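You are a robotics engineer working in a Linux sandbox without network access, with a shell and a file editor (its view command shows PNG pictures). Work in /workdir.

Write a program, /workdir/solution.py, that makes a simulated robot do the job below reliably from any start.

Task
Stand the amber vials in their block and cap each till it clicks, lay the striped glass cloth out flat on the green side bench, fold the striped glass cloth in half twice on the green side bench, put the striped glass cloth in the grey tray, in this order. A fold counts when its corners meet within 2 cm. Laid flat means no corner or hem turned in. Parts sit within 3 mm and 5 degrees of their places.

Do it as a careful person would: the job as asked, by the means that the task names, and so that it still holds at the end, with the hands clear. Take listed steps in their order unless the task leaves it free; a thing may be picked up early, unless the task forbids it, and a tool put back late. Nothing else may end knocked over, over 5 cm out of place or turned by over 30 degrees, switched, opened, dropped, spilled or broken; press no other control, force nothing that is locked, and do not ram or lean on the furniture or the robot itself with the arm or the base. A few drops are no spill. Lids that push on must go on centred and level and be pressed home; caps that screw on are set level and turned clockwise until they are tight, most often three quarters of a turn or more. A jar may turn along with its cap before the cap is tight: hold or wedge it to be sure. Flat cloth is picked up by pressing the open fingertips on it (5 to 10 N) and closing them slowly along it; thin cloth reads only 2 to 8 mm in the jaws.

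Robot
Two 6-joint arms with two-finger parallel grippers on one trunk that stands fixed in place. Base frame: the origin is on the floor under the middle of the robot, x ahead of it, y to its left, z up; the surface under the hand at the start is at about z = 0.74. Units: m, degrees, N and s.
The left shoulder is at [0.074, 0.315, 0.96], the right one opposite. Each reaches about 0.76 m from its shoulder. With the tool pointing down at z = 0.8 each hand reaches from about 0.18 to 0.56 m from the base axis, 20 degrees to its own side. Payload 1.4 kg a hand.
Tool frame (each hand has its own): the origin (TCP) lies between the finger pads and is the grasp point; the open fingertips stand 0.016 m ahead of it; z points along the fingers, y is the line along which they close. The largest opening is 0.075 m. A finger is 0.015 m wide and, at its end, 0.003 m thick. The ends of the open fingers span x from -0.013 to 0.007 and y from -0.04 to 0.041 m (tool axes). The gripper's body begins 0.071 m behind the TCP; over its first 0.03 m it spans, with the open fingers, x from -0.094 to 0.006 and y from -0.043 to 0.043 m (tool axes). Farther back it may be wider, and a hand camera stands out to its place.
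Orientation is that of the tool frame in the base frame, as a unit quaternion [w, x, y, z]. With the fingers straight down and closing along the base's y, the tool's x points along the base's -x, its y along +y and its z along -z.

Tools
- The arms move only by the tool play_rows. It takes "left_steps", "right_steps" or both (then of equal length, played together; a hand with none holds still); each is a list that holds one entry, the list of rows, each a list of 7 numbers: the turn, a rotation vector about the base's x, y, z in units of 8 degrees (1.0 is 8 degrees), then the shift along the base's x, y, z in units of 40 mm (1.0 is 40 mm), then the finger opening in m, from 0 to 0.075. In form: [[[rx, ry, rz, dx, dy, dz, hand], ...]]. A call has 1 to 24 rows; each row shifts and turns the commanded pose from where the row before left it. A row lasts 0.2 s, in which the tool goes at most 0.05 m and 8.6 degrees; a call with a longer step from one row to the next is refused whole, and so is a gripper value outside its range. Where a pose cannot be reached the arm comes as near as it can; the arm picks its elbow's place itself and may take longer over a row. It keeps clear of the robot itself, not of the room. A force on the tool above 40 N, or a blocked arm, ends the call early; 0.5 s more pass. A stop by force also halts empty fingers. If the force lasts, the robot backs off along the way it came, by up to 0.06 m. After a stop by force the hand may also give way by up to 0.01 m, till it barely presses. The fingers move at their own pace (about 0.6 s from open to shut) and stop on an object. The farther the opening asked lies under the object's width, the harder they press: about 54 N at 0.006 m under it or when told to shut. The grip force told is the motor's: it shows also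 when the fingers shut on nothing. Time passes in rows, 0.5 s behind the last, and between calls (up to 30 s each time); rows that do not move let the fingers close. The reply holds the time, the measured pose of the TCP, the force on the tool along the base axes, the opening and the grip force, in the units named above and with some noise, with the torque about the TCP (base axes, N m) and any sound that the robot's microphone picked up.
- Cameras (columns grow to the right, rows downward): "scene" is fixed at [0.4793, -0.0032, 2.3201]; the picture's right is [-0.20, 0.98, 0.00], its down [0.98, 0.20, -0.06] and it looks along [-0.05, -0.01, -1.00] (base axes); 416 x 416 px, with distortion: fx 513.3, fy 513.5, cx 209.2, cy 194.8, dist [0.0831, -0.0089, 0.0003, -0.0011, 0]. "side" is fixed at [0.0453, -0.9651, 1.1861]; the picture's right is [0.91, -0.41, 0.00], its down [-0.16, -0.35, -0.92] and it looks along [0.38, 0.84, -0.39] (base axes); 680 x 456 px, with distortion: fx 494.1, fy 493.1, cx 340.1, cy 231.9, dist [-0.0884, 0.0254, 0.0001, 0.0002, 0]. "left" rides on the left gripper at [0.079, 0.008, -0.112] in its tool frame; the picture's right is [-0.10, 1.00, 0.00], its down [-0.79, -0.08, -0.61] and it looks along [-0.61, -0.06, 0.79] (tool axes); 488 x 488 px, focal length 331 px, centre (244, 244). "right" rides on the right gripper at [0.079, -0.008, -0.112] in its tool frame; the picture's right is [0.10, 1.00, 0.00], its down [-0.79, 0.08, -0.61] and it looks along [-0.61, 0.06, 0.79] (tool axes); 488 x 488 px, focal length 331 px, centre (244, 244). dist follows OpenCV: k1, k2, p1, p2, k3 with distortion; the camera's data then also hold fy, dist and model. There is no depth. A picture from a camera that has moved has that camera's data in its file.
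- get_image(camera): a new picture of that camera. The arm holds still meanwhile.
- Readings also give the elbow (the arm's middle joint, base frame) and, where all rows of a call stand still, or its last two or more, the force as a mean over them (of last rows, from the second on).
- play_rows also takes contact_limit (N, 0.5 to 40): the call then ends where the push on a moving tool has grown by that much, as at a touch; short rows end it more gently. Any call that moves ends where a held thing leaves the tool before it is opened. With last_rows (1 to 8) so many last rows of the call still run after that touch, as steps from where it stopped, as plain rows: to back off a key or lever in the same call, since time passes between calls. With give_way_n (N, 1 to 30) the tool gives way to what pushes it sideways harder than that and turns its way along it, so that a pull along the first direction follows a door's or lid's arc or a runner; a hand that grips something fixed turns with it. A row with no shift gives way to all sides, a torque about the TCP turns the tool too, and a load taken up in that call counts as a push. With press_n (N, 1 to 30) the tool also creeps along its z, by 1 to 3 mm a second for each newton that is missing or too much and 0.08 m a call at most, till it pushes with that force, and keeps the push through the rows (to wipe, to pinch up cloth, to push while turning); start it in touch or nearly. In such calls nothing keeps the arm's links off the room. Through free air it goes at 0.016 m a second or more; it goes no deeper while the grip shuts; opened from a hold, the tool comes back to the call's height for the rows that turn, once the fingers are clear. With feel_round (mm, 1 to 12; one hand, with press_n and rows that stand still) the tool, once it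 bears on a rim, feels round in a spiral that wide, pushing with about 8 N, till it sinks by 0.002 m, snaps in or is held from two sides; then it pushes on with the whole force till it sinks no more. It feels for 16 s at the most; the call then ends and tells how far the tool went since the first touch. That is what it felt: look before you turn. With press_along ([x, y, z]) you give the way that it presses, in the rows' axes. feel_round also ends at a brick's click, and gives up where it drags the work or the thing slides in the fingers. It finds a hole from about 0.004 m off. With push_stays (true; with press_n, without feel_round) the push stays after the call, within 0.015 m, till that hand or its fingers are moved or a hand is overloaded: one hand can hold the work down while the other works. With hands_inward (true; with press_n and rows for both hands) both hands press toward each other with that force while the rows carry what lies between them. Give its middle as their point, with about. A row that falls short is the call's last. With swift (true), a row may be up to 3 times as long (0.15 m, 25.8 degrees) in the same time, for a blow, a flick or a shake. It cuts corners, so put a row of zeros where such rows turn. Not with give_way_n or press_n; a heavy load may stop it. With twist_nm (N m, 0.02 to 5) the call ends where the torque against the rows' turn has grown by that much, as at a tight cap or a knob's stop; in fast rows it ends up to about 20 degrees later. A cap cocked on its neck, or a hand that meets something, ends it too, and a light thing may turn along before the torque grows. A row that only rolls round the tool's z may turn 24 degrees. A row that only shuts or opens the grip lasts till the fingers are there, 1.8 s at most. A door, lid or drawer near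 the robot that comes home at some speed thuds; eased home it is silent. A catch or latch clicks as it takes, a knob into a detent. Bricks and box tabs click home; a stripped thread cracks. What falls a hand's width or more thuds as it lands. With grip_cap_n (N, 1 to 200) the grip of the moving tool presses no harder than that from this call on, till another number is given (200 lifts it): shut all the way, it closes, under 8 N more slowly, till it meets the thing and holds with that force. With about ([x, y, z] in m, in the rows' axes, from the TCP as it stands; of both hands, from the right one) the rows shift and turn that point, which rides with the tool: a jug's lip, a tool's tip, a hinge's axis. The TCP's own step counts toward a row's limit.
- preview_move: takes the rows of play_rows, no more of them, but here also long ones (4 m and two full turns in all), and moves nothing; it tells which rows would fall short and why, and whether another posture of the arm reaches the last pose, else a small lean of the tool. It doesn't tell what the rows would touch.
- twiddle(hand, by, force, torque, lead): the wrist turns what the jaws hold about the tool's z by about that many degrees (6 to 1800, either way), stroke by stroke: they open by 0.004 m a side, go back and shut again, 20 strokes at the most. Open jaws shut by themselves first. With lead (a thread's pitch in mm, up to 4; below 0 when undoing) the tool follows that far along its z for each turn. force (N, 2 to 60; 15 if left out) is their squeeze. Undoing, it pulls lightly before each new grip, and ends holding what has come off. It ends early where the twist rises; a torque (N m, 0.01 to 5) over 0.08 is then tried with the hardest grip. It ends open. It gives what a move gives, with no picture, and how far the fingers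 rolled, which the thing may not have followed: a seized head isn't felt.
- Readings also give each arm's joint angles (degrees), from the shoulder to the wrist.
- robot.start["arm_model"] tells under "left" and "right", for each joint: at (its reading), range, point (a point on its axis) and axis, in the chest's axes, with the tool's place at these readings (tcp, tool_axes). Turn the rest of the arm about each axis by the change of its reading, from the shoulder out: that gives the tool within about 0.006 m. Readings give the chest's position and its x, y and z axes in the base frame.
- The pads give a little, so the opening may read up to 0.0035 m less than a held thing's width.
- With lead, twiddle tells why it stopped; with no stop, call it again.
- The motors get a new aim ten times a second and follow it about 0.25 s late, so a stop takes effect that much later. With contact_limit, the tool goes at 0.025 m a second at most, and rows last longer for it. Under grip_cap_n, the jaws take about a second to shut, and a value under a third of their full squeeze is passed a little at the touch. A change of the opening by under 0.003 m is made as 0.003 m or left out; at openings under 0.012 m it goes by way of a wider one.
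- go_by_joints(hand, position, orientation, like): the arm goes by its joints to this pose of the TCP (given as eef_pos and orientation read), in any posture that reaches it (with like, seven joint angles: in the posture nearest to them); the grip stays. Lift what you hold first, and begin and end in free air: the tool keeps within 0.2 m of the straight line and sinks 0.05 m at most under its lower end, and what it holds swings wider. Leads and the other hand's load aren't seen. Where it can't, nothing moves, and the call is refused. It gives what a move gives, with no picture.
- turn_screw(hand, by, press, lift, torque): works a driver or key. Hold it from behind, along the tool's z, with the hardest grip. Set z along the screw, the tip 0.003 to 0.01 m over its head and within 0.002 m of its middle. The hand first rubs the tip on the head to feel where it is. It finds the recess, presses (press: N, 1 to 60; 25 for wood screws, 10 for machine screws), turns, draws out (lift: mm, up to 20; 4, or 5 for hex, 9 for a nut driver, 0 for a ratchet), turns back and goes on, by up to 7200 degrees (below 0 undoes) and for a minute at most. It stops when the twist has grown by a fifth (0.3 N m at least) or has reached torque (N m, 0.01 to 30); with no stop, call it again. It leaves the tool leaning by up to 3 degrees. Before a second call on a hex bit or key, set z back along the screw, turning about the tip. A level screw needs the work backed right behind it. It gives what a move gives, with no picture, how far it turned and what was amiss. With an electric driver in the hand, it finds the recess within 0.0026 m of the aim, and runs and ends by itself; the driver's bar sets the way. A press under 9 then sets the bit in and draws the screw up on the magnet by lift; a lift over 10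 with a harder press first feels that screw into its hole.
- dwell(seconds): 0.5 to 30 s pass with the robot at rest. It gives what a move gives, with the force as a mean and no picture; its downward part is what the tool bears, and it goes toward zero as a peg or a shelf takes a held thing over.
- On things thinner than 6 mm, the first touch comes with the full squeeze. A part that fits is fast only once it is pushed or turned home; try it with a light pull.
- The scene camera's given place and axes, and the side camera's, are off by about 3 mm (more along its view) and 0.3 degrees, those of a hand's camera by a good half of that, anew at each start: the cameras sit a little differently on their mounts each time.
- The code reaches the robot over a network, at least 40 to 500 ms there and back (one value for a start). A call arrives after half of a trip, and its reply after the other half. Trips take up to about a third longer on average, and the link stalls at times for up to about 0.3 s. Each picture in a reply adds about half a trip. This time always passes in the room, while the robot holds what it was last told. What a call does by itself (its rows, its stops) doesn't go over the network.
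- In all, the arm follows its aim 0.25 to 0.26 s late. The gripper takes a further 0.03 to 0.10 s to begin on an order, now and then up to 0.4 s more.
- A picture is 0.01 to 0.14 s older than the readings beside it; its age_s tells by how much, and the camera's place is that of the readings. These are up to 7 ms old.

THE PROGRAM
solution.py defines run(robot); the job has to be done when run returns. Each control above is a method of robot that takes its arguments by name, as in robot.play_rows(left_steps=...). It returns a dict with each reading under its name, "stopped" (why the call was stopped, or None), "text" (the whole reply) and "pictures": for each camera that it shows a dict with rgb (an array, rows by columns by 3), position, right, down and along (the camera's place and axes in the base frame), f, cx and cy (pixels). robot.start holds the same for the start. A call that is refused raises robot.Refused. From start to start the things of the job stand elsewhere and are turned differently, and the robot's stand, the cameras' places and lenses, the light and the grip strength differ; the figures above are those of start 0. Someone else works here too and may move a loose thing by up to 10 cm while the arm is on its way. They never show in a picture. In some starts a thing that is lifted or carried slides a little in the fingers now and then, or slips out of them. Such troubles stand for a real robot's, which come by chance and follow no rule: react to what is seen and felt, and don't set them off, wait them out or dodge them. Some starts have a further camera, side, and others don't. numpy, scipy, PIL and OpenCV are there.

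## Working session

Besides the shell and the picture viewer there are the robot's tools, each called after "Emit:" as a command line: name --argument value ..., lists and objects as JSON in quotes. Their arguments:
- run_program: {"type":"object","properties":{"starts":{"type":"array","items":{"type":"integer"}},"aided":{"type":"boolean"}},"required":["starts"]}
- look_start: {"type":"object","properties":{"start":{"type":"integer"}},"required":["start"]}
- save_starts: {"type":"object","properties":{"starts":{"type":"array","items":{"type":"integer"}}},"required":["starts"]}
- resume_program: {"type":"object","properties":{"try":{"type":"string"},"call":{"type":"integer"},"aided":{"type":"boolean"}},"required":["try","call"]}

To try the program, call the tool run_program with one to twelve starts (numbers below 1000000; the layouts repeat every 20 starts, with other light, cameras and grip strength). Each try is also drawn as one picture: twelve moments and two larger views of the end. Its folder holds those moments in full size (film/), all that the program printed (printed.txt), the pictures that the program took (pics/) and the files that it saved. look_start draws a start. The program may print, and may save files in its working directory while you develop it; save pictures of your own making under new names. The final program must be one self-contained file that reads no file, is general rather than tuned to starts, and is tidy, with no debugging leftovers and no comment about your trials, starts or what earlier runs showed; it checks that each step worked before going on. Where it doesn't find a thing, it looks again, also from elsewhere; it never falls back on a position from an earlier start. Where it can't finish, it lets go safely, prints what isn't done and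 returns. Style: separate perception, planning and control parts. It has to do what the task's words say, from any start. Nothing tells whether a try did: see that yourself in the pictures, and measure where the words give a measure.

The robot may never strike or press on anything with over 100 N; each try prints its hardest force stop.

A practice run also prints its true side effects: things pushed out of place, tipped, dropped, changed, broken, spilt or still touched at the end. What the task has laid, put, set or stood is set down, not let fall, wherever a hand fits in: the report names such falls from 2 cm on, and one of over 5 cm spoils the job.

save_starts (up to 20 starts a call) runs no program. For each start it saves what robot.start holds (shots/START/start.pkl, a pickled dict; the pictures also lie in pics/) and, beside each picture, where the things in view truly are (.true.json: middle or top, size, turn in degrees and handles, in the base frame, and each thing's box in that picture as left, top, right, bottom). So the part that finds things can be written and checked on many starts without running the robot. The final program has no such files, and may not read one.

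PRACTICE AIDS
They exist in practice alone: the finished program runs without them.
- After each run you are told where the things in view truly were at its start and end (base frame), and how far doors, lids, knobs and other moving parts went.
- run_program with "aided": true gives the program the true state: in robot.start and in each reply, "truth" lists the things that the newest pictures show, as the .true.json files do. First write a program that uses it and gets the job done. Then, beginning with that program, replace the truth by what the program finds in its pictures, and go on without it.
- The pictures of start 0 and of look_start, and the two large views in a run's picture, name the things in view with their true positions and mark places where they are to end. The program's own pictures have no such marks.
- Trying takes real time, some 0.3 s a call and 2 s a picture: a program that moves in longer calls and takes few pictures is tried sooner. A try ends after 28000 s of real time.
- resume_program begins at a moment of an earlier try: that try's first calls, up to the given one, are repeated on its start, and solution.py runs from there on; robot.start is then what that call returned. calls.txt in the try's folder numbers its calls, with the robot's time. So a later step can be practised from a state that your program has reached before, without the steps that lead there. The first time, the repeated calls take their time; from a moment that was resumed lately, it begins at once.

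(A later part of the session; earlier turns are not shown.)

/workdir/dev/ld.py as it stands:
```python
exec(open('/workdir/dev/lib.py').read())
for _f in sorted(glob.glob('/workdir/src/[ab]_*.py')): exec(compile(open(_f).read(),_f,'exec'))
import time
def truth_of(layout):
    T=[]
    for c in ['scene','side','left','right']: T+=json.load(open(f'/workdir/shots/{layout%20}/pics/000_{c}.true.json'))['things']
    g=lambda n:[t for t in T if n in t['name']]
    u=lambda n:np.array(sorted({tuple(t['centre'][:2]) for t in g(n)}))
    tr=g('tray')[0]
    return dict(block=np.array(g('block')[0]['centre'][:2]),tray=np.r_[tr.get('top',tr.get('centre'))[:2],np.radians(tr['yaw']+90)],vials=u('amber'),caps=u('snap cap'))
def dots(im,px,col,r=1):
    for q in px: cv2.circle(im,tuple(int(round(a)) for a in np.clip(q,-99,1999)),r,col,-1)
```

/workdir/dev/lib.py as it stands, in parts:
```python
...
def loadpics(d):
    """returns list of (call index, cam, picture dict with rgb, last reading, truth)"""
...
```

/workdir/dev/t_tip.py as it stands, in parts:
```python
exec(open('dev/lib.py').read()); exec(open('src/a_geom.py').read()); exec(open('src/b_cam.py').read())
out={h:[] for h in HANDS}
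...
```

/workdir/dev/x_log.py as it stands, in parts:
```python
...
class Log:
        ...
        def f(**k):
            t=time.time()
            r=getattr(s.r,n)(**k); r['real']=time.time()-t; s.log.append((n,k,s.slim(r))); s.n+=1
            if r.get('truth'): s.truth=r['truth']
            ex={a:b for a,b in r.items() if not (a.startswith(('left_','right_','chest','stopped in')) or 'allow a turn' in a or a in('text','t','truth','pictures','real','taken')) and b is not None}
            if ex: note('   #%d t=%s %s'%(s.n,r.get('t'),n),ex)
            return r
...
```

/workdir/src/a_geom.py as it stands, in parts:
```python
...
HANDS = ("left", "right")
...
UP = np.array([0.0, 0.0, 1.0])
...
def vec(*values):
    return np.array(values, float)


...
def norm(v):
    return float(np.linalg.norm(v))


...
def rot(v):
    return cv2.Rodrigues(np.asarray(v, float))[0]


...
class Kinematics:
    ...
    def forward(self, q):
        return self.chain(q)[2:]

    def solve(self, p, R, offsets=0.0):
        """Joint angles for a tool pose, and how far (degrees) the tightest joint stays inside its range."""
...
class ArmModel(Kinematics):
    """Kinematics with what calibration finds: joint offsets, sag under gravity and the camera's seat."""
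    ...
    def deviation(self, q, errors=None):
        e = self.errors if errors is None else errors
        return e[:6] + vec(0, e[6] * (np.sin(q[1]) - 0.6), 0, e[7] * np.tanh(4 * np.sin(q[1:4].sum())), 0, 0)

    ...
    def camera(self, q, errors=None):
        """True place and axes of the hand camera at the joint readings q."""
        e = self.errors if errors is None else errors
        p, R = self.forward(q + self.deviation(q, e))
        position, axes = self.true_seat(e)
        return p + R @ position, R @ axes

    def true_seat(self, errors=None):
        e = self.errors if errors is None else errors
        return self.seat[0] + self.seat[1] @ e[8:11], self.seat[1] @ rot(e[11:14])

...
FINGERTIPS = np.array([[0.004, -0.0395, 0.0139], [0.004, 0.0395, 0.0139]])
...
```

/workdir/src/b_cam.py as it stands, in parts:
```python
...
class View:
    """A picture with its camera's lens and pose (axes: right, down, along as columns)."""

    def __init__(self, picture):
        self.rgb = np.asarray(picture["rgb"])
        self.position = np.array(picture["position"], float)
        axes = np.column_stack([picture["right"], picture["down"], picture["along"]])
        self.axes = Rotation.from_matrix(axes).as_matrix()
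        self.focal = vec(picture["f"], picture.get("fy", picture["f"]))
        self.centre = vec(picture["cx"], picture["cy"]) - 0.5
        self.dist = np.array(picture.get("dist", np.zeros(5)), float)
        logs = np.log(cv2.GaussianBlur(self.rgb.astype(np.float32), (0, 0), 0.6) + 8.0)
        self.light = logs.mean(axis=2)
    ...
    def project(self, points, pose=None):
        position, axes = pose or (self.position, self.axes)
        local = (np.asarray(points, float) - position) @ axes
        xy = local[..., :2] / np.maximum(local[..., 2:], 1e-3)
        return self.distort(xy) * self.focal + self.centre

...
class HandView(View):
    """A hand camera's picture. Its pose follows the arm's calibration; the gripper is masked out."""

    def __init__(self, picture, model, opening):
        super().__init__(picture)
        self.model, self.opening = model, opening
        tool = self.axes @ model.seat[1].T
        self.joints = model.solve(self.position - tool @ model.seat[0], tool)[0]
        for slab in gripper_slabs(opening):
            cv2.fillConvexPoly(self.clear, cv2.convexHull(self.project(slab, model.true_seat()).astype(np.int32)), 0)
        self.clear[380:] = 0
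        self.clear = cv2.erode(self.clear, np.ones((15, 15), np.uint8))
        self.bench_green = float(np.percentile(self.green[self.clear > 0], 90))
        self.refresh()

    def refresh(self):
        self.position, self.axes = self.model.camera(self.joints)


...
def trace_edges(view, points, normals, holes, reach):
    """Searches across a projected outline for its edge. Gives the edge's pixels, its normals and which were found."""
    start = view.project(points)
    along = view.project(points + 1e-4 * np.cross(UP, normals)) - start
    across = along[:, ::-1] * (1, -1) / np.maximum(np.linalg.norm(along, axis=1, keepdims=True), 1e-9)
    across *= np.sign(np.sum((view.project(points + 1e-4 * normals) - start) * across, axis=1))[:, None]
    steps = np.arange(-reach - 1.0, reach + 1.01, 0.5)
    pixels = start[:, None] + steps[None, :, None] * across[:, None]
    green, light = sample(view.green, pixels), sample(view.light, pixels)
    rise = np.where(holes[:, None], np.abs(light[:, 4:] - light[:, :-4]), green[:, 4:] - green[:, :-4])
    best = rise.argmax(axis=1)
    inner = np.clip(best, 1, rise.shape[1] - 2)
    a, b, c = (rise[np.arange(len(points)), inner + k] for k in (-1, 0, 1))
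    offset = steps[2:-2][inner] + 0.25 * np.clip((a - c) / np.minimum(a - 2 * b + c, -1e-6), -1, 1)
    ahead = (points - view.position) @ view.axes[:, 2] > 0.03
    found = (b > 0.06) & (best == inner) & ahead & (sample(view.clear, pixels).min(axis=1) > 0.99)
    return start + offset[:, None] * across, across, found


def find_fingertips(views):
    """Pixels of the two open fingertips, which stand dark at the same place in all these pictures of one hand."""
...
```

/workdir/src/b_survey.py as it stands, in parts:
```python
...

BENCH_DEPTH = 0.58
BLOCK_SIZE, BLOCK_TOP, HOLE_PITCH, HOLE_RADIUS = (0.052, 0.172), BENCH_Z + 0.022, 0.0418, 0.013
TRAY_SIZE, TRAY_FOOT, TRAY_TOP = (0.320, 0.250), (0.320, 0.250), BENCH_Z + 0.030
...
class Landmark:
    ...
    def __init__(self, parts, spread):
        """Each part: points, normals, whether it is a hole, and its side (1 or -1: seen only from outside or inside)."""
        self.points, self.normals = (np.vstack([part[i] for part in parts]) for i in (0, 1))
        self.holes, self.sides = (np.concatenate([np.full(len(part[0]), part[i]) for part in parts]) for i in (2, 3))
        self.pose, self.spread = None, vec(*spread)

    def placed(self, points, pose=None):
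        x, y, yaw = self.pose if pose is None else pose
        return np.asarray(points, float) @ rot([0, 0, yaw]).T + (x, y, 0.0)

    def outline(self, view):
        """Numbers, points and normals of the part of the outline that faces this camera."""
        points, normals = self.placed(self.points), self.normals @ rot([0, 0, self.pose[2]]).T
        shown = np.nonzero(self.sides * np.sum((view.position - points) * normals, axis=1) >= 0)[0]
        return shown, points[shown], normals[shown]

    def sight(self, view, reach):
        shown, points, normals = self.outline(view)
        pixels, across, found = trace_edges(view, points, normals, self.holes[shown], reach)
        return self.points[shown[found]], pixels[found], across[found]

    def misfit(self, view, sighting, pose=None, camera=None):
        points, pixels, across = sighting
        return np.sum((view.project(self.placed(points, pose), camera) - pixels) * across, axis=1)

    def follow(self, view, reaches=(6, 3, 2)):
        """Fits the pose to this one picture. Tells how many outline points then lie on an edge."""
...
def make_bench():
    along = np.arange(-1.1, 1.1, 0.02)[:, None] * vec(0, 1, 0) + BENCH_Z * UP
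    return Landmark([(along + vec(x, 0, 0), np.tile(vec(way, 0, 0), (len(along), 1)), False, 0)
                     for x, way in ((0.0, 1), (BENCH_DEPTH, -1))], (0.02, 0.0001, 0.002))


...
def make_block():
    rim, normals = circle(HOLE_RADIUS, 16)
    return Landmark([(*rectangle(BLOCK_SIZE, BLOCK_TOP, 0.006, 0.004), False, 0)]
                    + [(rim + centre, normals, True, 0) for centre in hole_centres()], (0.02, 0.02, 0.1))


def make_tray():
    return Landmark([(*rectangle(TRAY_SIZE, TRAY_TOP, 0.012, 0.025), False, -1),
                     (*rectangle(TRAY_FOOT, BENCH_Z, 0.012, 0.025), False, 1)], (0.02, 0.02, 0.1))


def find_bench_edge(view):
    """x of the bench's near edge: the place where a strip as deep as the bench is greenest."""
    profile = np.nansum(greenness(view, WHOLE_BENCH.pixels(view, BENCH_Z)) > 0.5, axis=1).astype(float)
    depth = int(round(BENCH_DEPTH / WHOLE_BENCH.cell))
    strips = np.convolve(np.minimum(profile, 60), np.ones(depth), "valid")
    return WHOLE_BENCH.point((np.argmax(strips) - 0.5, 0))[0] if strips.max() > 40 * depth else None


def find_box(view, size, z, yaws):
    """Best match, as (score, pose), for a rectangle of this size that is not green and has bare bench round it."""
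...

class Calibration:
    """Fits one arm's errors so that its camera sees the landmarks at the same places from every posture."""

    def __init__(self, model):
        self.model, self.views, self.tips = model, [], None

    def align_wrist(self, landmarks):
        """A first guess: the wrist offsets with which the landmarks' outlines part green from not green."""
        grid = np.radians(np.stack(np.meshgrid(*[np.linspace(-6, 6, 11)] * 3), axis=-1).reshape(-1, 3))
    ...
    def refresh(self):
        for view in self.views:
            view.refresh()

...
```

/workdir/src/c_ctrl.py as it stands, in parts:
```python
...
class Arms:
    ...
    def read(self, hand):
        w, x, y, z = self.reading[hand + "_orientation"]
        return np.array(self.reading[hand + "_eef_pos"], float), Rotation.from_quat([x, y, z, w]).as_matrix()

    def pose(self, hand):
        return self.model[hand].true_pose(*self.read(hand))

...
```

View /workdir/dev/v.png

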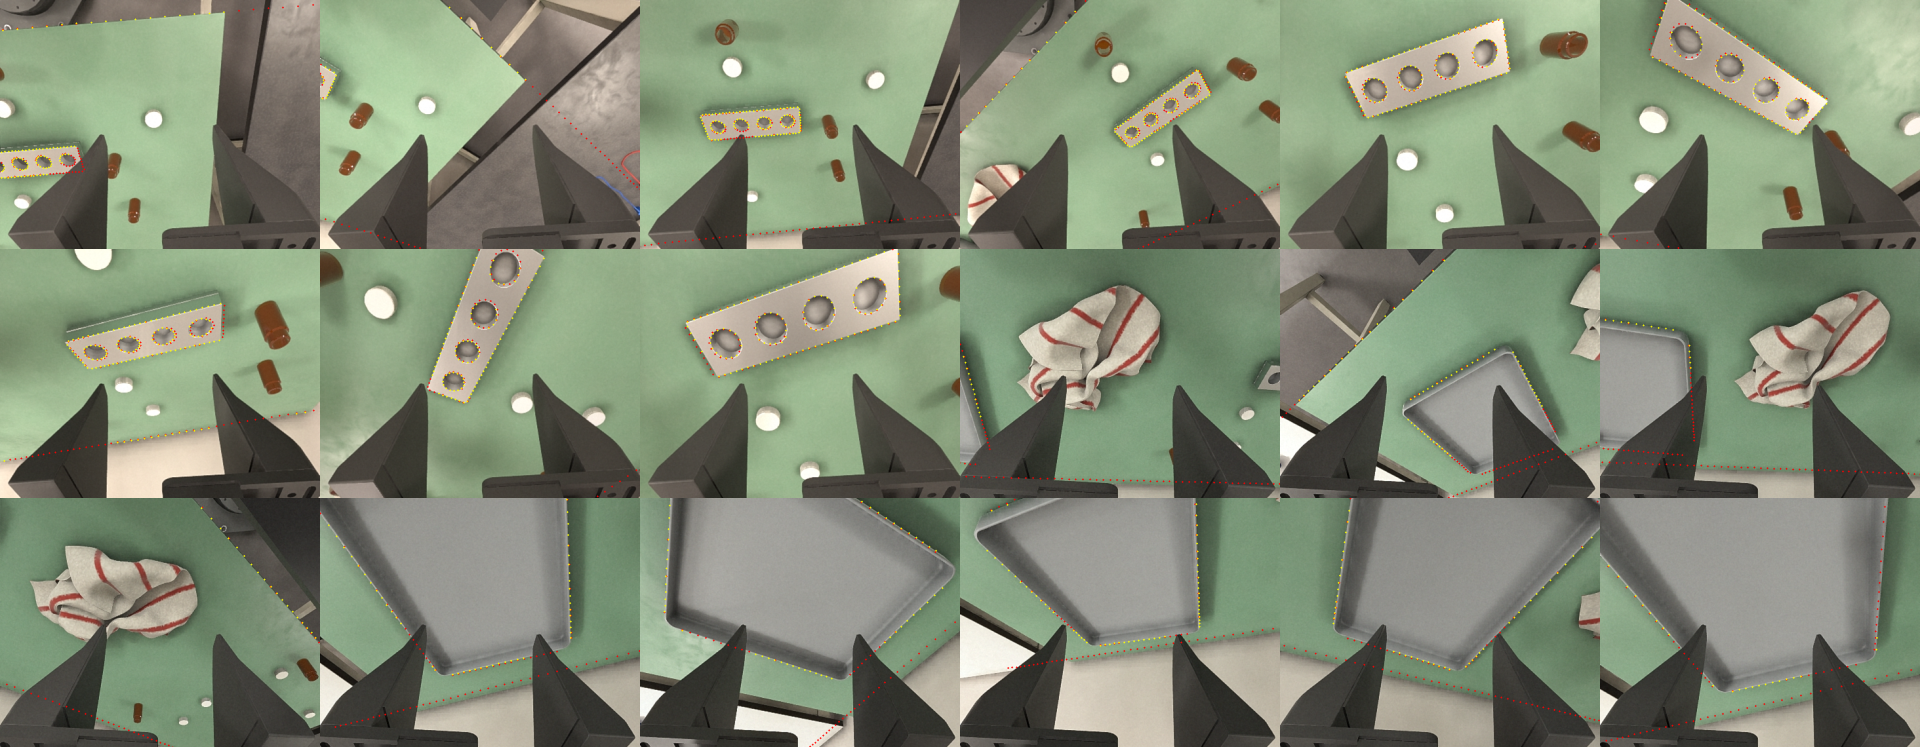

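```bash
cd /workdir && cat > dev/t_k2.py <<'EOF'
exec(open('dev/ld.py').read())
from scipy.sparse import lil_matrix
res=pickle.load(open('dev/cal.pkl','rb'))
G=dict(near=-0.01,far=0.01,bw=0,bl=0,hr=0,pitch=0,tl=0,tw=0,fl=-0.004,fw=-0.004,tz=0)
names=list(G); g=np.array([G[k] for k in names],float)
def build(g):
    global BENCH_DEPTH,BLOCK_SIZE,HOLE_PITCH,HOLE_RADIUS,TRAY_SIZE,TRAY_FOOT,TRAY_TOP
    d=dict(zip(names,g)); b=make_bench(); b.points[b.normals[:,0]>0,0]=d['near']; b.points[b.normals[:,0]<0,0]=0.58+d['far']
    k=make_block(); k.points+=np.where(k.holes[:,None],k.normals*d['hr']+np.round(k.points[:,1:2]/0.0418+1.5-1e-9*0)*vec(0,d['pitch'],0)-1.5*vec(0,d['pitch'],0),k.normals*vec(d['bw'],d['bl'],0))
    t=make_tray(); t.points+=np.where(t.sides[:,None]<0,t.normals*vec(d['tl'],d['tw'],0)+d['tz']*UP,t.normals*vec(d['fl'],d['fw'],0))
    return b,k,t
runs=[]
for (d,h),(e,bp,mp) in res.items():
    L,pics=loadpics(d); m=ArmModel(L[0][2],h); m.errors=e.copy(); vs=[HandView(p[2],m,0.075) for p in pics if p[1]==h]; T=truth_of(int(d.split('start')[1]))
    runs.append(dict(d=d,h=h,m=m,vs=vs,tips=find_fingertips(vs),T=T,dp=np.zeros(3),bp=bp,mp=mp))
def marks(r,g,dp,first=False):
    b,k,t=build(g); T=r['T']; b.pose=vec(T['block'][0]-0.19,0,0); k.pose=np.r_[T['block'],0]+dp; t.pose=T['tray']+dp
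    if first: b.pose=r['bp']-vec(g[0],0,0); k.pose=t.pose=r['mp']
    return [b,k if r['h']=='left' else t]
NE=len(ArmModel.SPREAD)
for it,reach in enumerate((8,5,3)):
    for r in runs:
        ms=marks(r,g,r['dp'],it==0); r['S']=[]
        for i,v in enumerate(r['vs']):
            v.refresh()
            for k,mk in enumerate(ms):
                sh,P,N=mk.outline(v); px,ac,ok=trace_edges(v,P,N,mk.holes[sh],reach); r['S'].append((i,k,sh[ok],px[ok],ac[ok]))
    def rr(r,g,x,raw=False):
        ms=marks(r,g,x[NE:]); m=r['m']; cams=[m.camera(v.joints,x[:NE]) for v in r['vs']]
        e=np.concatenate([ms[k].misfit(r['vs'][i],(ms[k].points[id],px,ac),None,cams[i]) for i,k,id,px,ac in r['S']])
        if raw: return e
        return np.r_[e/(1+(e/(reach/4))**2)**0.35/2.5,np.ravel(r['vs'][0].project(FINGERTIPS,m.true_seat(x[:NE]))-r['tips'])/0.7,x[:NE]/m.SPREAD/1.5,x[NE:]/vec(.0004,.0004,.0005 if r['h']=='left' else 0.006)]
    for _ in range(5):
        n=len(g); H=np.zeros((n+len(runs)*(NE+3),)*2); b=np.zeros(len(H))
        for j,r in enumerate(runs):
            x=np.r_[g,r['m'].errors,r['dp']]; f=lambda x:rr(r,x[:n],x[n:]); f0=f(x); J=np.array([(f(x+1e-6*e)-f0)/1e-6 for e in np.eye(len(x))]).T
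            ix=np.r_[np.arange(n),n+j*(NE+3)+np.arange(NE+3)]; H[np.ix_(ix,ix)]+=J.T@J; b[ix]-=J.T@f0
        dx=np.linalg.solve(H+np.eye(len(H))*100,b); g=g+dx[:n]
        for j,r in enumerate(runs): s=dx[n+j*(NE+3):][:NE+3]; r['m'].errors=r['m'].errors+s[:NE]; r['dp']=r['dp']+s[NE:]
    print(dict(zip(names,(g*1e3).round(2).tolist())))
for r in runs:
    e=rr(r,g,np.r_[r['m'].errors,r['dp']],True); m=r['m']
    print(r['d'][9:],r['h'],'med %.2f in %.2f'%(np.median(abs(e)),np.mean(abs(e)<1.5)),np.degrees(m.errors[:8]).round(2),(m.errors[8:]*1e3).round(1),(r['dp']*1e3).round(1))
pickle.dump({(r['d'],r['h']):r['m'].errors for r in runs},open('dev/cal_true.pkl','wb'))
EOF
time python3 dev/t_k2.py
```

```text
{'near': -12.47, 'far': 4.2, 'bw': 0.5, 'bl': 1.54, 'hr': -0.27, 'pitch': 0.69, 'tl': 0.38, 'tw': 0.86, 'fl': -0.67, 'fw': 0.36, 'tz': -3.53}
{'near': -11.61, 'far': 5.56, 'bw': 0.31, 'bl': 0.79, 'hr': -0.23, 'pitch': 0.2, 'tl': -0.4, 'tw': 0.25, 'fl': -1.73, 'fw': -0.74, 'tz': -1.65}
{'near': -11.3, 'far': 6.58, 'bw': 0.26, 'bl': 0.63, 'hr': -0.24, 'pitch': 0.15, 'tl': -0.69, 'tw': 0.1, 'fl': -2.23, 'fw': -0.92, 'tz': -0.68}
start1 left med 1.10 in 0.66 [-0.41  0.32 -0.86 -1.6   0.61  6.71 -0.48  0.38] [ 0.5 -0.2  1.3  1.1  1.5 -1.4] [-0.1 -0.   0. ]
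start1 right med 0.41 in 0.87 [ 1.11 -1.03  1.55 -1.54  3.21  2.78  0.69  0.23] [ 1.1 -1.7 -1.2 -3.3 -1.  -0.6] [ 0.2 -0.5  7.4]
start2 left med 1.67 in 0.44 [  0.86  -1.26  -3.77  -2.48   0.12 -11.24  -0.29   0.04] [ 0.1  1.7  0.3 -0.1 -1.3 -0.2] [-0.1  0.  -0. ]
start2 right med 0.77 in 0.76 [ 0.45  0.47 -0.03  0.83  1.13  0.03 -0.73  0.11] [ 0.5 -0.7 -2.1 -2.5 -1.4 -1.3] [ 0.1  0.  -0.5]
start5 left med 1.34 in 0.54 [-1.68  1.3  -4.17  2.96 -1.73 -0.08 -1.21  0.31] [ 0.1 -1.3  3.4  4.5 -3.1 -0.8] [-0.2 -0.1  0. ]
start5 right med 0.56 in 0.72 [ 0.52 -0.68  2.07  3.83 -0.33 -1.48  0.58 -0.12] [-3.   1.   2.9  2.6  0.9 -0. ] [-0.  -0.   2.8]
start6 left med 0.38 in 0.91 [ 0.08 -0.41  0.45 -0.62 -0.39 -0.25  0.58  0.39] [-0.1  0.6 -0.2 -0.6 -0.4  0.2] [-0.1 -0.3  0.1]
start6 right med 0.59 in 0.84 [-0.05 -1.04  1.48 -1.71  0.14 -0.22  0.67  0.11] [ 1.3 -1.8  0.7 -5.4 -1.9 -2. ] [ 0.2 -0.  -1.6]
start8 left med 0.43 in 0.88 [-0.53 -0.62  0.99 -0.94 -1.98 -2.75  0.61  0.34] [-1.3  1.6  2.3 -3.5  2.6  2.3] [-0.1 -0.2  0. ]
start8 right med 1.11 in 0.57 [-0.59  1.05 -0.2   1.4   1.76 -1.68 -0.71  0.25] [-0.4  3.4  2.6 -0.3  2.   1.8] [-0.1  0.  -1.1]
start10 left med 0.51 in 0.85 [ 0.37 -0.37  1.16 -1.57  0.5  -0.62  0.6   0.31] [ 0.4  1.  -2.7 -1.8 -1.9  1.2] [-0.1 -0.1  0. ]
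start10 right med 0.46 in 0.89 [ 0.59  0.86 -1.31  1.09  1.31 -2.78 -0.19  0.32] [ 0.4 -2.8  0.1 -0.9  0.9  0.1] [-0.1 -0.1  1.6]
start13 left med 1.18 in 0.55 [-0.12 -0.46 -1.3  -2.04  0.58 -0.42  0.06 -0.01] [ 2.6  0.6  0.4 -1.   1.2  1.2] [-0. -0.  0.]
start13 right med 0.51 in 0.92 [-0.06 -0.23  0.34 -0.71 -0.25 -0.02  0.29  0.14] [ 1.5 -1.5  1.8 -2.4 -0.8 -1.2] [ 0.2 -0.1  0.2]
start9 left med 12.57 in 0.24 [-0.94 -1.75 -4.54 -8.77 10.   -0.71  0.14 -0.08] [ 1.7  1.5 -1.8 -1.6  1.9  1. ] [-0. -0.  0.]
start9 right med 0.42 in 0.92 [-0.73 -0.24  0.38 -0.33 -1.74 -0.79  0.4   0.18] [ 0.3 -1.9 -0.6 -5.9 -0.9  0.3] [ 0.2  0.1 -2.5]
real	0m39.366s
user	0m38.016s
sys	0m1.496s
```

```bash
cd /workdir && python3 - <<'EOF'
s=open('dev/t_k2.py').read()
s=s.replace("return np.r_[e/(1+(e/(reach/4))**2)**0.35/2.5,","return np.r_[e*r['w']/2.5,")
s=s.replace("    for _ in range(5):\n","    for sub in range(6):\n")
s=s.replace("            x=np.r_[g,r['m'].errors,r['dp']];","            e=rr(r,g,np.r_[r['m'].errors,r['dp']],True); r['w']=1/np.sqrt(1+(e/(reach/4 if it or sub>1 else 1e3))**2)\n            x=np.r_[g,r['m'].errors,r['dp']];")
s=s.replace("enumerate((8,5,3))","enumerate((6,6,4,3))")
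open('dev/t_k2.py','w').write(s)
EOF
time python3 dev/t_k2.py
```

```text
{'near': -12.78, 'far': 3.56, 'bw': 0.54, 'bl': 1.05, 'hr': -0.18, 'pitch': 0.53, 'tl': 0.5, 'tw': 0.68, 'fl': 0.06, 'fw': 0.36, 'tz': -4.05}
{'near': -12.4, 'far': 4.21, 'bw': 0.53, 'bl': 0.94, 'hr': -0.2, 'pitch': 0.49, 'tl': 0.1, 'tw': 0.34, 'fl': -0.79, 'fw': -0.07, 'tz': -3.02}
{'near': -12.08, 'far': 4.88, 'bw': 0.49, 'bl': 0.76, 'hr': -0.17, 'pitch': 0.37, 'tl': -0.27, 'tw': 0.13, 'fl': -1.19, 'fw': -0.41, 'tz': -2.3}
{'near': -11.81, 'far': 5.62, 'bw': 0.45, 'bl': 0.6, 'hr': -0.16, 'pitch': 0.29, 'tl': -0.42, 'tw': 0.05, 'fl': -1.57, 'fw': -0.59, 'tz': -1.65}
start1 left med 0.54 in 0.83 [ 0.23 -0.87  1.06 -1.27  0.74  4.18  0.95  0.75] [ 0.5 -0.5  0.6 -1.3  1.2 -1. ] [-0.3 -0.3  0.1]
start1 right med 0.43 in 0.89 [ 1.08 -1.24  2.09 -1.93  3.17  2.73  0.79  0.24] [ 1.1 -1.6 -1.3 -2.9 -1.1 -0.5] [ 0.2 -0.5  7.9]
start2 left med 0.52 in 0.83 [ 0.12  0.28 -0.61  0.75 -0.84 -0.66  0.01  0.69] [-0.   2.2 -0.4  2.9 -1.  -1.5] [-0.3 -0.1 -0.1]
start2 right med 0.70 in 0.78 [ 0.37  0.46  0.08  0.82  1.03 -0.11 -0.77  0.08] [ 0.7 -0.9 -2.  -4.2 -3.  -2. ] [0.1 0.  1. ]
start5 left med 0.68 in 0.81 [-0.98  0.59 -0.86  0.97 -2.13 -1.84  0.17  0.49] [-1.9 -1.7  1.5  0.4 11.6  2.2] [-0.6  0.4 -0.2]
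start5 right med 0.78 in 0.75 [-0.9   1.03 -0.81  2.81 -1.82 -2.88 -1.43  0.26] [-3.6  0.9  3.2  1.9  4.6  1.2] [-0.1  0.2  0.8]
start6 left med 0.38 in 0.92 [ 0.11 -0.59  0.65 -0.7  -0.35 -0.19  0.68  0.42] [ 0.1  0.7 -0.2  0.7 -1.3  0.1] [-0.2 -0.4  0.1]
start6 right med 0.55 in 0.87 [-0.1  -1.27  2.13 -2.17  0.08 -0.32  0.77  0.11] [ 1.4 -2.1  0.7 -6.8 -2.3 -2.1] [ 0.2 -0.1 -1.9]
start8 left med 0.43 in 0.88 [-0.52 -0.78  1.15 -1.02 -1.97 -2.77  0.67  0.36] [-1.3  1.7  2.1 -2.4  2.7  2. ] [-0.2 -0.2  0. ]
start8 right med 1.12 in 0.63 [-0.59  1.58 -0.92  1.78  1.87 -1.85 -0.9   0.37] [-0.5  3.5  2.6  0.4  2.7  2.1] [-0.1 -0.  -0.9]
start10 left med 0.55 in 0.87 [ 0.37 -0.53  1.28 -1.61  0.51 -0.62  0.66  0.34] [ 0.4  1.1 -3.1 -0.7 -2.4  1.1] [-0.2 -0.2  0. ]
start10 right med 0.43 in 0.94 [ 0.64  0.78 -1.02  0.89  1.33 -2.8  -0.16  0.32] [ 0.5 -2.8  0.1 -0.9  0.6 -0. ] [-0.2 -0.1  2.1]
start13 left med 0.49 in 0.87 [-0.97  0.83 -1.1   1.62 -0.97  2.49 -0.24  0.84] [ 2.6  0.2  0.4 -4.   1.2  0.7] [ 0.2 -0.3  0.2]
start13 right med 0.55 in 0.89 [-0.08 -0.29  0.67 -0.94 -0.27 -0.05  0.3   0.08] [ 1.5 -1.6  1.8 -2.9 -0.8 -1.1] [ 0.2 -0.1  0.9]
start9 left med 0.58 in 0.80 [ 0.97  0.9  -1.57  2.01  3.41  2.39 -1.09  0.45] [ 0.7  2.5 -2.8  4.2  8.9  1.9] [-0.3  0.2  0. ]
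start9 right med 0.40 in 0.91 [-0.72 -0.31  0.68 -0.55 -1.75 -0.77  0.41  0.12] [ 0.4 -1.9 -0.6 -5.9 -1.4  0.3] [ 0.2  0.1 -3.2]
real	1m5.034s
user	1m3.673s
sys	0m1.511s
```

```bash
cd /workdir && python3 dev/t_fit.py 2>&1 | cut -c1-200 | tail -32
```

```text
left [0.07897, 0.00755, -0.11192, -0.09738, 0.99526, -3e-05, -0.7871, -0.07701, -0.61202, -0.60911, -0.05958, 0.79086] 0.001041899687807201
right [0.07875, -0.00775, -0.11231, 0.09761, 0.99523, 2e-05, -0.7871, 0.0772, -0.61196, -0.60904, 0.05973, 0.79089] 0.0011853949271414801
torque mean/std [0.    7.525 4.828 0.16  0.009 0.002] [0.    1.865 0.144 0.311 0.11  0.006]
_start0 off rms [0.7  1.31 1.06 0.19 0.23 0.2 ] off [-0.26  0.12  0.43 -0.61 -0.95 -1.99] mount [-1.6  0.3 -3.4] [-0.22 -0.02  0.01]
_start0 sag rms [0.69 1.01 0.87 0.22 0.24 0.2 ] off [-0.27 -0.76 -1.35 -0.3  -0.97 -2.01] mount [-1.1  0.3 -1.8] [-0.25  0.01  0.01]
        sag [ 0.    0.1   0.32  0.53 -0.63  0.04]
_start0 all rms [0.59 0.7  0.82 0.18 0.16 0.13] off [-0.32 -0.16 -2.15 -0.19 -0.98 -2.  ] mount [-0.5  0.2 -3. ] [-0.23 -0.06  0.02]
        sag [ 0.    0.06  0.66 -1.02 -0.11  0.  ]
        gravlash [-0.   -0.07 -0.96  0.09  0.04 -0.02]
        dirlash [-0.14 -0.05 -0.07 -0.08 -0.03 -0.08]
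        gain [-0.51  0.67  0.48 -0.57 -0.08 -0.11]
start10 off rms [0.68 0.8  1.37 0.21 0.21 0.18] off [-0.3  -0.26  1.13 -1.7  -0.26 -1.31] mount [-0.9  0.3 -5. ] [0.21 0.22 0.01]
start10 sag rms [0.64 0.81 1.33 0.21 0.19 0.18] off [-0.31 -0.77  1.27 -1.66 -0.26 -1.32] mount [-0.8  0.2 -4.4] [0.24 0.23 0.01]
        sag [ 0.    0.04 -0.02  0.07  0.2   0.16]
start10 all rms [0.51 0.62 1.22 0.17 0.19 0.14] off [-0.37  0.21  0.69 -1.5  -0.3  -1.39] mount [-0.3 -0.  -4.8] [0.19 0.21 0.01]
        sag [ 0.   -0.06  0.   -0.56 -0.18  0.  ]
        gravlash [-0.    0.09  0.31  0.15 -0.02  0.43]
        dirlash [-0.11  0.04 -0.04 -0.12 -0.02 -0.09]
        gain [-0.17  0.72  0.09 -0.06 -0.43 -0.01]
_start6 off rms [0.65 0.82 1.11 0.19 0.28 0.17] off [-0.37 -0.27  0.77 -1.14 -0.67 -0.97] mount [-0.6 -0.8 -2.8] [-0.   -0.01  0.02]
_start6 sag rms [0.67 0.71 0.93 0.16 0.25 0.17] off [-0.4  -1.17 -0.19 -0.72 -0.7  -0.99] mount [-0.2 -1.  -0.2] [-0.03 -0.02  0.02]
        sag [0.   0.08 0.13 0.74 0.55 0.01]
_start6 all rms [0.62 0.62 0.86 0.12 0.23 0.11] off [-0.46 -0.87 -0.1  -0.72 -0.72 -0.99] mount [ 0.1 -1.1 -1.4] [-0.05 -0.08  0.03]
        sag [ 0.    0.11  0.13 -0.09  0.07  0.  ]
        gravlash [ 0.   -0.39 -0.04  0.08 -0.03 -0.03]
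        dirlash [-0.11 -0.03 -0.06 -0.09 -0.07 -0.08]
        gain [-0.22 -0.68 -0.39 -0.71 -0.52 -0.02]
```

```bash
cd /workdir && python3 - <<'EOF'
s=open('src/b_survey.py').read()
i=s.index('class Calibration:')
s=s[:i]+'''class Survey:
    """The landmarks, and the arms' errors with which the hand cameras see them at the same places from everywhere."""

    PLAY = np.radians(0.12)

    def __init__(self, models):
        self.models, self.views, self.tips = models, [], {}
        self.bench, self.block, self.tray = make_bench(), make_block(), make_tray()

    def landmarks(self):
        return [mark for mark in (self.bench, self.block, self.tray) if mark.pose is not None]

    def views_of(self, hand):
        return [view for view in self.views if view.model is self.models[hand]]

    def align_wrist(self, hand):
        """A first guess: the wrist offsets with which the landmarks' outlines part green from not green."""
        model = self.models[hand]
        grid = np.radians(np.stack(np.meshgrid(*[np.linspace(-6, 6, 11)] * 3), axis=-1).reshape(-1, 3))
        score = -np.sum(grid ** 2, axis=1) * 500
        for view in self.views_of(hand):
            level = np.where(view.clear > 0, np.clip(view.green / view.bench_green, 0, 1) - 0.5, 0)
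            level = np.pad(cv2.GaussianBlur(level.astype(np.float32), (0, 0), 4), 1)
            cameras = [model.camera(view.joints + 0.01 * np.eye(6)[j]) for j in (3, 4, 5)]
            for mark in self.landmarks():
                shown, points, normals = mark.outline(view)
                for way in (-1, 1):
                    probes = (points + way * 0.008 * normals)[~mark.holes[shown]]
                    base = view.project(probes)
                    slopes = np.array([view.project(probes, camera) - base for camera in cameras]) / 0.01
                    index = np.clip(base + np.tensordot(grid, slopes, 1) + 1.5, 0, len(level) - 1).astype(int)
                    score += way * level[index[..., 1], index[..., 0]].sum(axis=1)
        model.errors[3:6] += grid[score.argmax()]

    def adjust(self, reaches):
        """Least squares over the arms' errors, the landmarks' poses and each picture's play in the joints."""
        marks, size = self.landmarks(), len(ArmModel.SPREAD)
        unknowns = [self.models[h].errors for h in HANDS] + [m.pose for m in marks] + [v.play for v in self.views]
        spread = np.concatenate([ArmModel.SPREAD] * 2 + [m.spread for m in marks] + [[self.PLAY] * 6] * len(self.views))
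        prior = np.concatenate([np.zeros(2 * size)] + [m.expected for m in marks] + [np.zeros(6 * len(self.views))])
        places = np.split(np.arange(len(prior)), np.cumsum([len(u) for u in unknowns])[:-1])

        def add(misfit, involved, sigma, scale):
            errors, slopes = misfit(), []
            for k in involved:
                for j in range(len(unknowns[k])):
                    unknowns[k][j] += 1e-6
                    slopes.append((misfit() - errors) / 1e-6)
                    unknowns[k][j] -= 1e-6
            columns, slopes = np.concatenate([places[k] for k in involved]), np.array(slopes)
            weighted = slopes / (1 + (errors / scale) ** 2) / sigma ** 2
            normal[np.ix_(columns, columns)] += weighted @ slopes.T
            pull[columns] -= weighted @ errors
            return errors

        for reach in reaches:
            sightings = [[mark.sight(view.refresh(), reach) for mark in marks] for view in self.views]
            for _ in range(2):
                normal, pull, misfits = np.diag(spread ** -2), (prior - np.concatenate(unknowns)) / spread ** 2, []
                for arm, hand in enumerate(HANDS):
                    model, views = self.models[hand], self.views_of(hand)
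                    if self.tips.get(hand) is not None:
                        add(lambda: np.ravel(views[0].project(FINGERTIPS, model.true_seat()) - self.tips[hand]),
                            [arm], 0.6, 20.0)
                    for view in views:
                        number = self.views.index(view)
                        misfits.append(add(lambda: np.concatenate([m.misfit(view.refresh() if k == 0 else view, s) for k, (m, s)
                                                                   in enumerate(zip(marks, sightings[number]))]),
                                           [arm, *range(2, 2 + len(marks)), 2 + len(marks) + number], 1.2, reach / 4))
                step = np.linalg.solve(normal, pull)
                for unknown, columns in zip(unknowns, places):
                    unknown += step[columns]
        for view in self.views:
            view.refresh()
        self.covariance = np.linalg.inv(normal)
        return misfits
'''
s=s.replace('''        self.pose, self.spread = None, vec(*spread)
''','''        self.pose, self.expected, self.spread = None, None, vec(*spread)

    def put(self, pose):
        self.pose, self.expected = vec(*pose), vec(*pose)
''')
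s=s.replace('''        shown = np.nonzero(self.sides * np.sum((view.position - points) * normals, axis=1) >= 0)[0]
''','''        offsets = points - view.position
        near = (offsets @ view.axes[:, 2] > 0.05) & (np.linalg.norm(offsets, axis=1) < view.range)
        shown = np.nonzero(near & (self.sides * np.sum(offsets * normals, axis=1) <= 0))[0]
''')
s=s.replace("def misfit(self, view, sighting, pose=None, camera=None):","def misfit(self, view, sighting, pose=None):").replace("self.placed(points, pose), camera)","self.placed(points, pose))")
s=s.replace("(0.02, 0.0001, 0.002)","(0.006, 0.001, 0.0005)").replace("(0.02, 0.02, 0.1)","(0.006, 0.006, 0.1)").replace("BENCH_DEPTH = 0.58","BENCH_DEPTH = 0.60")
open('src/b_survey.py','w').write(s)
s=open('src/b_cam.py').read()
s=s.replace('''        self.position, self.axes = self.model.camera(self.joints)''','''        self.position, self.axes = self.model.camera(self.joints + self.play)
        return self''')
s=s.replace("        self.model, self.opening = model, opening\n","        self.model, self.opening, self.play = model, opening, np.zeros(6)\n")
s=s.replace('''as columns)."""
''','''as columns)."""

    range = 3.0
''').replace('''masked out."""
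''','''masked out."""

    range = 0.8
''')
s=s.replace('''    ahead = (points - view.position) @ view.axes[:, 2] > 0.03
''','').replace("(best == inner) & ahead &","(best == inner) &")
open('src/b_cam.py','w').write(s)
EOF
cat > dev/t_c.py <<'EOF'
exec(open('dev/ld.py').read())
if os.environ.get('K'): exec(os.environ['K'])
res={}; TR=os.environ.get('TR'); ST={}
for d in sys.argv[1:]:
    L,pics=loadpics(d); s=dict(L[0][2]); T=truth_of(int(d.split('start')[1])); ims=[]; t=time.time()
    sv=[View(p[2]) for p in pics if p[1] in('scene','side')][::-1]
    S=Survey({h:ArmModel(s,h) for h in HANDS})
    S.bench.put((find_bench_edge(sv[0]),0,0))
    for mk,args in ((S.block,(BLOCK_SIZE,BLOCK_TOP,range(-20,21,10))),(S.tray,(TRAY_SIZE,TRAY_TOP-0.01,range(-45,46,5)))):
        b,v=max(((find_box(v,*args),v) for v in sv),key=lambda b:b[0][0]); mk.put(b[1]); mk.follow(v,(3,2)); mk.put(mk.pose)
    tb=np.r_[T['block'],0]; e0=[((S.block.pose-tb)*1e3).round(),((S.tray.pose-T['tray'])*1e3).round()]
    if TR:
        S.block.put(tb); S.block.spread=vec(.0004,.0004,.001); S.tray.put(T['tray']); S.tray.spread=vec(.001,.001,.01); S.bench.put((tb[0]-0.2,0,0)); S.bench.spread[0]=0.01
    S.views=[HandView(p[2],S.models[p[1]],0.075) for p in pics if p[1] in HANDS]
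    for h in HANDS: S.tips[h]=find_fingertips(S.views_of(h)); S.align_wrist(h)
    r=np.abs(np.concatenate(S.adjust((16,10,6,4,3))))
    print(d[9:],'n',len(r),'med %.2f in %.2f'%(np.median(r),np.mean(r<1.5)),'near %.1f'%((S.bench.pose[0]-tb[0]+0.2)*1e3),'scene',*e0,'->',((S.block.pose-tb)*1e3).round(1),((S.tray.pose-T['tray'])*1e3).round(1),'%.1fs'%(time.time()-t))
    for h in HANDS:
        m=S.models[h]; print('    ',np.degrees(m.errors[:8]).round(2),(m.errors[8:]*1e3).round(1),'play',np.degrees(np.std([v.play for v in S.views_of(h)],0)).round(2)); res[d,h]=m.errors
    for v in S.views:
        for nm,mk in zip('bkt',S.landmarks()):
            sh,P,N=mk.outline(v); px,ac,ok=trace_edges(v,P,N,mk.holes[sh],3)
            sc=((v.project(P+0.001*N)-v.project(P))*ac).sum(1); off=((px-v.project(P))*ac).sum(1)
            for i in np.nonzero(ok)[0]:
                j=sh[i]; key=(nm,'hole' if mk.holes[j] else tuple(mk.normals[j][:2].round().astype(int).tolist()),int(mk.sides[j]))
                if nm!='b' and key[1]!='hole': key=(nm,abs(key[1][0]),key[2])
                ST.setdefault(key,[]).append((off[i],off[i]/sc[i]))
for k in sorted(ST,key=str): print(k,len(ST[k]),np.median(ST[k],0).round(2),end='; ')
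pickle.dump(res,open('dev/cal_true.pkl' if TR else 'dev/cal.pkl','wb'))
EOF
TR=1 K="TRAY_FOOT=(0.312,0.244);HOLE_RADIUS=0.0128" python3 dev/t_c.py runs/009_start{1,2,5,6,8,10,13,9}
```

```text
start1 n 1914 med 0.31 in 0.98 near -0.5 scene [-3.  1. -1.] [-8. 10. -2.] -> [-0.6 -0.2 -0.2] [-0.5 -1.9  9.9] 4.1s
     [ 0.19 -0.19  0.53 -1.09  1.02  4.12  0.42  0.1 ] [ 0.6 -0.6  0.3 -1.7  0.4 -1.1] play [0.15 0.04 0.05 0.07 0.17 0.04]
     [ 0.88 -0.92  1.2  -1.29  3.13  2.48  0.66  0.11] [ 1.2 -1.4 -1.4 -1.2 -1.5 -1. ] play [0.09 0.03 0.03 0.04 0.13 0.05]
start2 n 1913 med 0.32 in 0.98 near -4.4 scene [ 3. -3.  2.] [ 0. -6. 12.] -> [-2.2 -0.1 -0.3] [-6.1 -1.7 -2. ] 3.1s
     [ 0.1   0.68 -0.6   0.81 -0.46 -0.45 -0.15  0.2 ] [ 0.1  1.8 -0.4  0.3 -1.7 -1.8] play [0.13 0.05 0.04 0.09 0.19 0.05]
     [-0.1   0.18 -0.15  1.99  0.96 -0.54 -0.32  0.03] [ 0.7 -0.4 -1.9 -1.  -2.4 -2.7] play [0.21 0.04 0.06 0.09 0.25 0.03]
start5 n 1862 med 0.28 in 0.95 near -6.1 scene [-4.  4.  2.] [-3.  5.  1.] -> [-2.3  0.3  0.7] [-9.1  3.3 -4.5] 3.9s
     [-0.74  0.63 -0.39  0.74 -1.45 -0.77  0.19  0.17] [-0.6 -1.8  2.9  0.9  1.7  1.1] play [0.12 0.06 0.09 0.12 0.17 0.06]
     [ 0.82 -0.05  0.27  3.41 -0.45 -0.61 -1.67 -0.45] [-2.3  0.9  3.7  2.1 -2.9 -2.6] play [0.27 0.11 0.21 0.21 0.33 0.09]
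start6 n 1856 med 0.21 in 0.98 near 0.2 scene [ 2.  5. -2.] [-0.  3.  7.] -> [ 0.4 -0.2  0.1] [ 0.6 -0.5  2. ] 4.0s
     [-0.09 -0.06  0.26 -0.71 -0.49 -0.56  0.28  0.12] [-0.3  0.2 -0.6 -2.9  0.4  1.3] play [0.11 0.03 0.05 0.05 0.07 0.07]
     [-0.01 -0.94  1.02 -1.5   0.27 -0.21  0.47  0.  ] [ 1.1 -1.7  0.9 -4.  -0.1 -1. ] play [0.08 0.05 0.05 0.07 0.07 0.05]
start8 n 1792 med 0.29 in 0.97 near -1.2 scene [ 6.  5. -3.] [  4.   5. -10.] -> [-0.3 -0.5  0.1] [-2.9 -2.  -7. ] 4.7s
     [-0.53 -0.18  0.5  -0.68 -1.86 -2.84  0.52  0.12] [-0.8  1.6  2.  -3.3 -1.1  0.5] play [0.09 0.04 0.05 0.06 0.04 0.05]
     [-0.01  1.28 -0.91  2.75  2.6  -1.57 -0.58 -0.03] [ 0.6  3.7  3.3  2.  -3.7 -2.1] play [0.19 0.15 0.16 0.15 0.19 0.05]
start10 n 1647 med 0.30 in 0.98 near -1.1 scene [-3. -3.  0.] [-4. -3.  4.] -> [ 0.1 -0.5 -0.1] [-0.9 -0.1  3.6] 3.2s
     [ 0.22  0.2   0.05 -0.73  0.35 -0.87  0.57  0.14] [ 0.5  1.2 -2.4  0.3 -2.3 -0.1] play [0.09 0.04 0.04 0.06 0.06 0.04]
     [ 0.62  0.95 -1.65  1.46  1.29 -2.79 -0.36 -0.02] [ 0.7 -2.9  0.5 -1.4 -0.8 -1.4] play [0.12 0.06 0.04 0.05 0.1  0.05]
start13 n 1694 med 0.24 in 0.97 near -2.5 scene [-4. -6.  6.] [-1. -8.  3.] -> [-1.  -0.6  0.7] [ 0.1  0.7 -2.7] 3.2s
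     [-0.7   1.24 -1.4   1.83 -0.44  2.86  0.11  0.39] [ 2.6  0.7 -0.3 -1.5  0.7  0.9] play [0.14 0.13 0.17 0.13 0.17 0.06]
     [-0.11 -0.38  0.31 -0.41 -0.26 -0.11  0.48 -0.11] [ 1.2 -1.2  2.  -0.1  1.2 -0.5] play [0.1  0.05 0.04 0.06 0.09 0.04]
start9 n 1682 med 0.29 in 0.95 near -2.8 scene [-5. -4. -0.] [-3. -7.  3.] -> [-1.5  0.6  0.2] [-1.1  1.3 -1. ] 3.2s
     [ 0.49  1.83 -2.31  2.82  3.16  2.07 -0.7   0.24] [ 1.3  2.  -2.4  1.1  3.4  2.5] play [0.25 0.09 0.1  0.11 0.3  0.04]
     [-0.66 -0.28  0.21 -0.01 -1.67 -0.81  0.38 -0.08] [ 0.1 -1.5 -0.9 -3.  -0.1  0.8] play [0.09 0.03 0.04 0.05 0.07 0.03]
('b', (-1, 0), 0) 627 [0.34 1.24]; ('b', (1, 0), 0) 1116 [0.01 0.01]; ('k', 'hole', 0) 4258 [-0.1  -0.09]; ('k', 0, 0) 1098 [0.16 0.16]; ('k', 1, 0) 3853 [0.29 0.26]; ('t', 0, -1) 1598 [0.08 0.08]; ('t', 0, 1) 558 [0.24 0.27]; ('t', 1, -1) 787 [0.04 0.06]; ('t', 1, 1) 451 [0.22 0.23]; 
```

```bash
cd /workdir && cat > dev/alt.py <<'EOF'
TRAY_FOOT=(0.3125,0.2445);HOLE_RADIUS=0.0128;BLOCK_SIZE=(0.0524,0.1724)
ArmModel.SPREAD=np.r_[ArmModel.SPREAD,np.radians([W1]*3),np.radians([W2]*3),[W3]*3,np.radians([W4]*3)]+1e-9
def _cam(self,q,errors=None):
    e=self.errors; p,R=self.forward(q+self.deviation(q,e)); p=p+R@e[20:23]
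    sw=rot([0,0,q[0]*self.axes[0,2]]); R=rot(e[17:20])@rot(sw@e[23:26])@R@rot(e[14:17]); a,b=self.true_seat(e); return p+R@a,R@b
ArmModel.camera=_cam
EOF
sed -i 's/np.degrees(m.errors\[:8\]).round(2),(m.errors\[8:\]\*1e3).round(1),/np.degrees(m.errors[:8]).round(1),(m.errors[8:14]*1e3).round(),np.degrees(m.errors[14:20]).round(1),(m.errors[20:23]*1e3).round(1),np.degrees(m.errors[23:]).round(1),/' dev/t_c.py
TR=1 K="W1=3;W2=3;W3=0.003;W4=3;exec(open('dev/alt.py').read())" python3 dev/t_c.py runs/009_start{1,2,5,8,13,9}
```

```text
start1 n 1917 med 0.27 in 0.99 near 0.0 scene [-3.  1. -1.] [-8. 10. -3.] -> [-0.2 -0.3  0.1] [ 0.6 -1.3  8.7] 4.3s
     [ 0.4 -0.1  0.8 -1.6  1.7  1.2 -0.1 -0. ] [ 1. -0.  1.  0.  1. -1.] [-0.3 -0.4 -2.4  0.4 -1.1  0.3] [ 1.6 -3.1 -2.7] [-1.3  1.3  0.3] play [0.09 0.04 0.04 0.07 0.05 0.04]
     [ 1.  -0.5  0.7 -0.5  3.   0.5  0.4  0.1] [ 1. -1. -1.  1.  0. -0.] [-0.2  0.3  1.8  0.2 -0.6 -0.2] [-1.5  0.1 -0.9] [-0.4 -0.8 -0.2] play [0.07 0.04 0.02 0.04 0.08 0.03]
start2 n 1901 med 0.23 in 0.98 near -1.4 scene [-3. -4.  3.] [ 0. -5. 12.] -> [-0.7 -0.2 -0.1] [-1.9  0.8 -1.7] 5.8s
     [ 0.3 -0.4  0.7 -1.1  0.1 -0.  -0.4  0. ] [-0.  2.  0. -1.  0. -1.] [-0.2 -0.3  0.8  0.4 -1.6  0.2] [ 1.8 -0.8 -0.4] [-0.9  3.4  0.2] play [0.09 0.04 0.04 0.06 0.05 0.04]
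     [ 0.  -0.9  1.1  0.2  0.4 -0.1 -0.2  0.1] [ 0. -0. -2.  0.  0. -0.] [ 0.3  0.4 -0.6  0.2 -2.1 -0.1] [-2.1  0.2  0.8] [-0.7  3.3 -0.1] play [0.13 0.03 0.06 0.09 0.07 0.07]
start5 n 1857 med 0.21 in 0.97 near -1.0 scene [-4.  4.  2.] [-4.  5.  1.] -> [-0.6 -0.  -0.3] [-3.3  2.4 -2.2] 5.1s
     [-0.3 -0.4  0.4 -0.3 -1.  -0.4  0.1  0.2] [-0. -2.  3.  1. -0.  1.] [-0.7  0.1  0.8 -0.1 -1.4  0.4] [0.4 1.  0.8] [-0.8  2.   0.4] play [0.07 0.07 0.07 0.05 0.02 0.04]
     [ 0.2 -2.2  2.4 -0.9 -1.7 -0.2 -1.2 -0.3] [-3.  1.  3. -0. -1. -1.] [ 0.2  0.3 -1.6 -0.8 -3.  -0.2] [-0.8  1.3  0.5] [-1.6  7.9 -0.2] play [0.12 0.14 0.2  0.18 0.17 0.06]
start8 n 1789 med 0.24 in 0.98 near -0.3 scene [ 6.  5. -3.] [  4.   4. -10.] -> [-0.  -0.2  0. ] [ -2.4  -0.5 -10. ] 5.9s
     [-0.1  0.1  0.5 -0.5 -1.1 -1.1  0.1  0. ] [-1.  2.  3. -1. -1.  1.] [ 0.2  0.2  2.2  0.1 -0.2  0.4] [-0.5  2.9 -2.4] [-0.9 -0.5  0.4] play [0.07 0.03 0.03 0.04 0.04 0.04]
     [-0.2 -0.8  1.2  0.5  2.  -0.2 -0.4 -0.2] [-0.  3.  3. -1. -0.  1.] [ 0.4  0.6 -1.3 -2.4 -2.1  0. ] [-1.2  0.4  3.5] [2.6 3.2 0. ] play [0.13 0.08 0.1  0.09 0.13 0.05]
start13 n 1686 med 0.18 in 0.98 near -1.7 scene [-4. -6.  6.] [-1. -8.  3.] -> [-0.4 -0.2 -0. ] [ 0.5  0.5 -3.4] 5.4s
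     [-0.4  0.6 -0.4  0.8  0.3  0.9 -0.3  0.1] [ 3.  1.  0. -0.  1.  1.] [ 0.6 -0.4 -2.3  2.  -1.4 -0.1] [ 1.4 -1.7 -0.8] [-2.1  1.8 -0.1] play [0.11 0.04 0.03 0.03 0.06 0.05]
     [-0.2 -0.1 -0.5  0.4 -0.1  0.2  0.3 -0. ] [ 1. -1.  2.  0.  1. -1.] [ 0.4  0.1  0.4  0.1 -0.   0.5] [-0.7  0.5  1.8] [ 0.3 -0.6  0.5] play [0.07 0.05 0.03 0.05 0.05 0.03]
start9 n 1696 med 0.25 in 0.97 near -1.0 scene [-5. -4. -0.] [-3. -7.  3.] -> [-0.5  0.2 -0.4] [0.  1.3 0.5] 4.1s
     [ 0.6 -0.4 -0.2  0.4  3.5  1.  -0.5  0.2] [ 2.  2. -2. -1.  1.  0.] [-1.7  0.4 -1.   0.1 -2.9  0.1] [ 1.8 -4.1  3. ] [-1.6  4.8  0.1] play [0.11 0.1  0.11 0.08 0.07 0.07]
     [-0.4 -0.  -0.1  0.6 -1.3 -0.4  0.2  0.1] [ 0. -1. -1.  0.  0.  1.] [-0.2  0.2 -0.3 -0.3 -0.2 -0.1] [-2.9 -1.8 -0. ] [ 0.6 -1.  -0.1] play [0.08 0.02 0.02 0.03 0.05 0.05]
('b', (-1, 0), 0) 473 [0.1  0.39]; ('b', (1, 0), 0) 766 [-0.01 -0.01]; ('k', 'hole', 0) 3285 [-0.06 -0.05]; ('k', 0, 0) 852 [0.02 0.02]; ('k', 1, 0) 2967 [0.16 0.15]; ('t', 0, -1) 1286 [0.01 0.01]; ('t', 0, 1) 357 [0.13 0.16]; ('t', 1, -1) 552 [0.04 0.06]; ('t', 1, 1) 299 [0.14 0.13]; 
```

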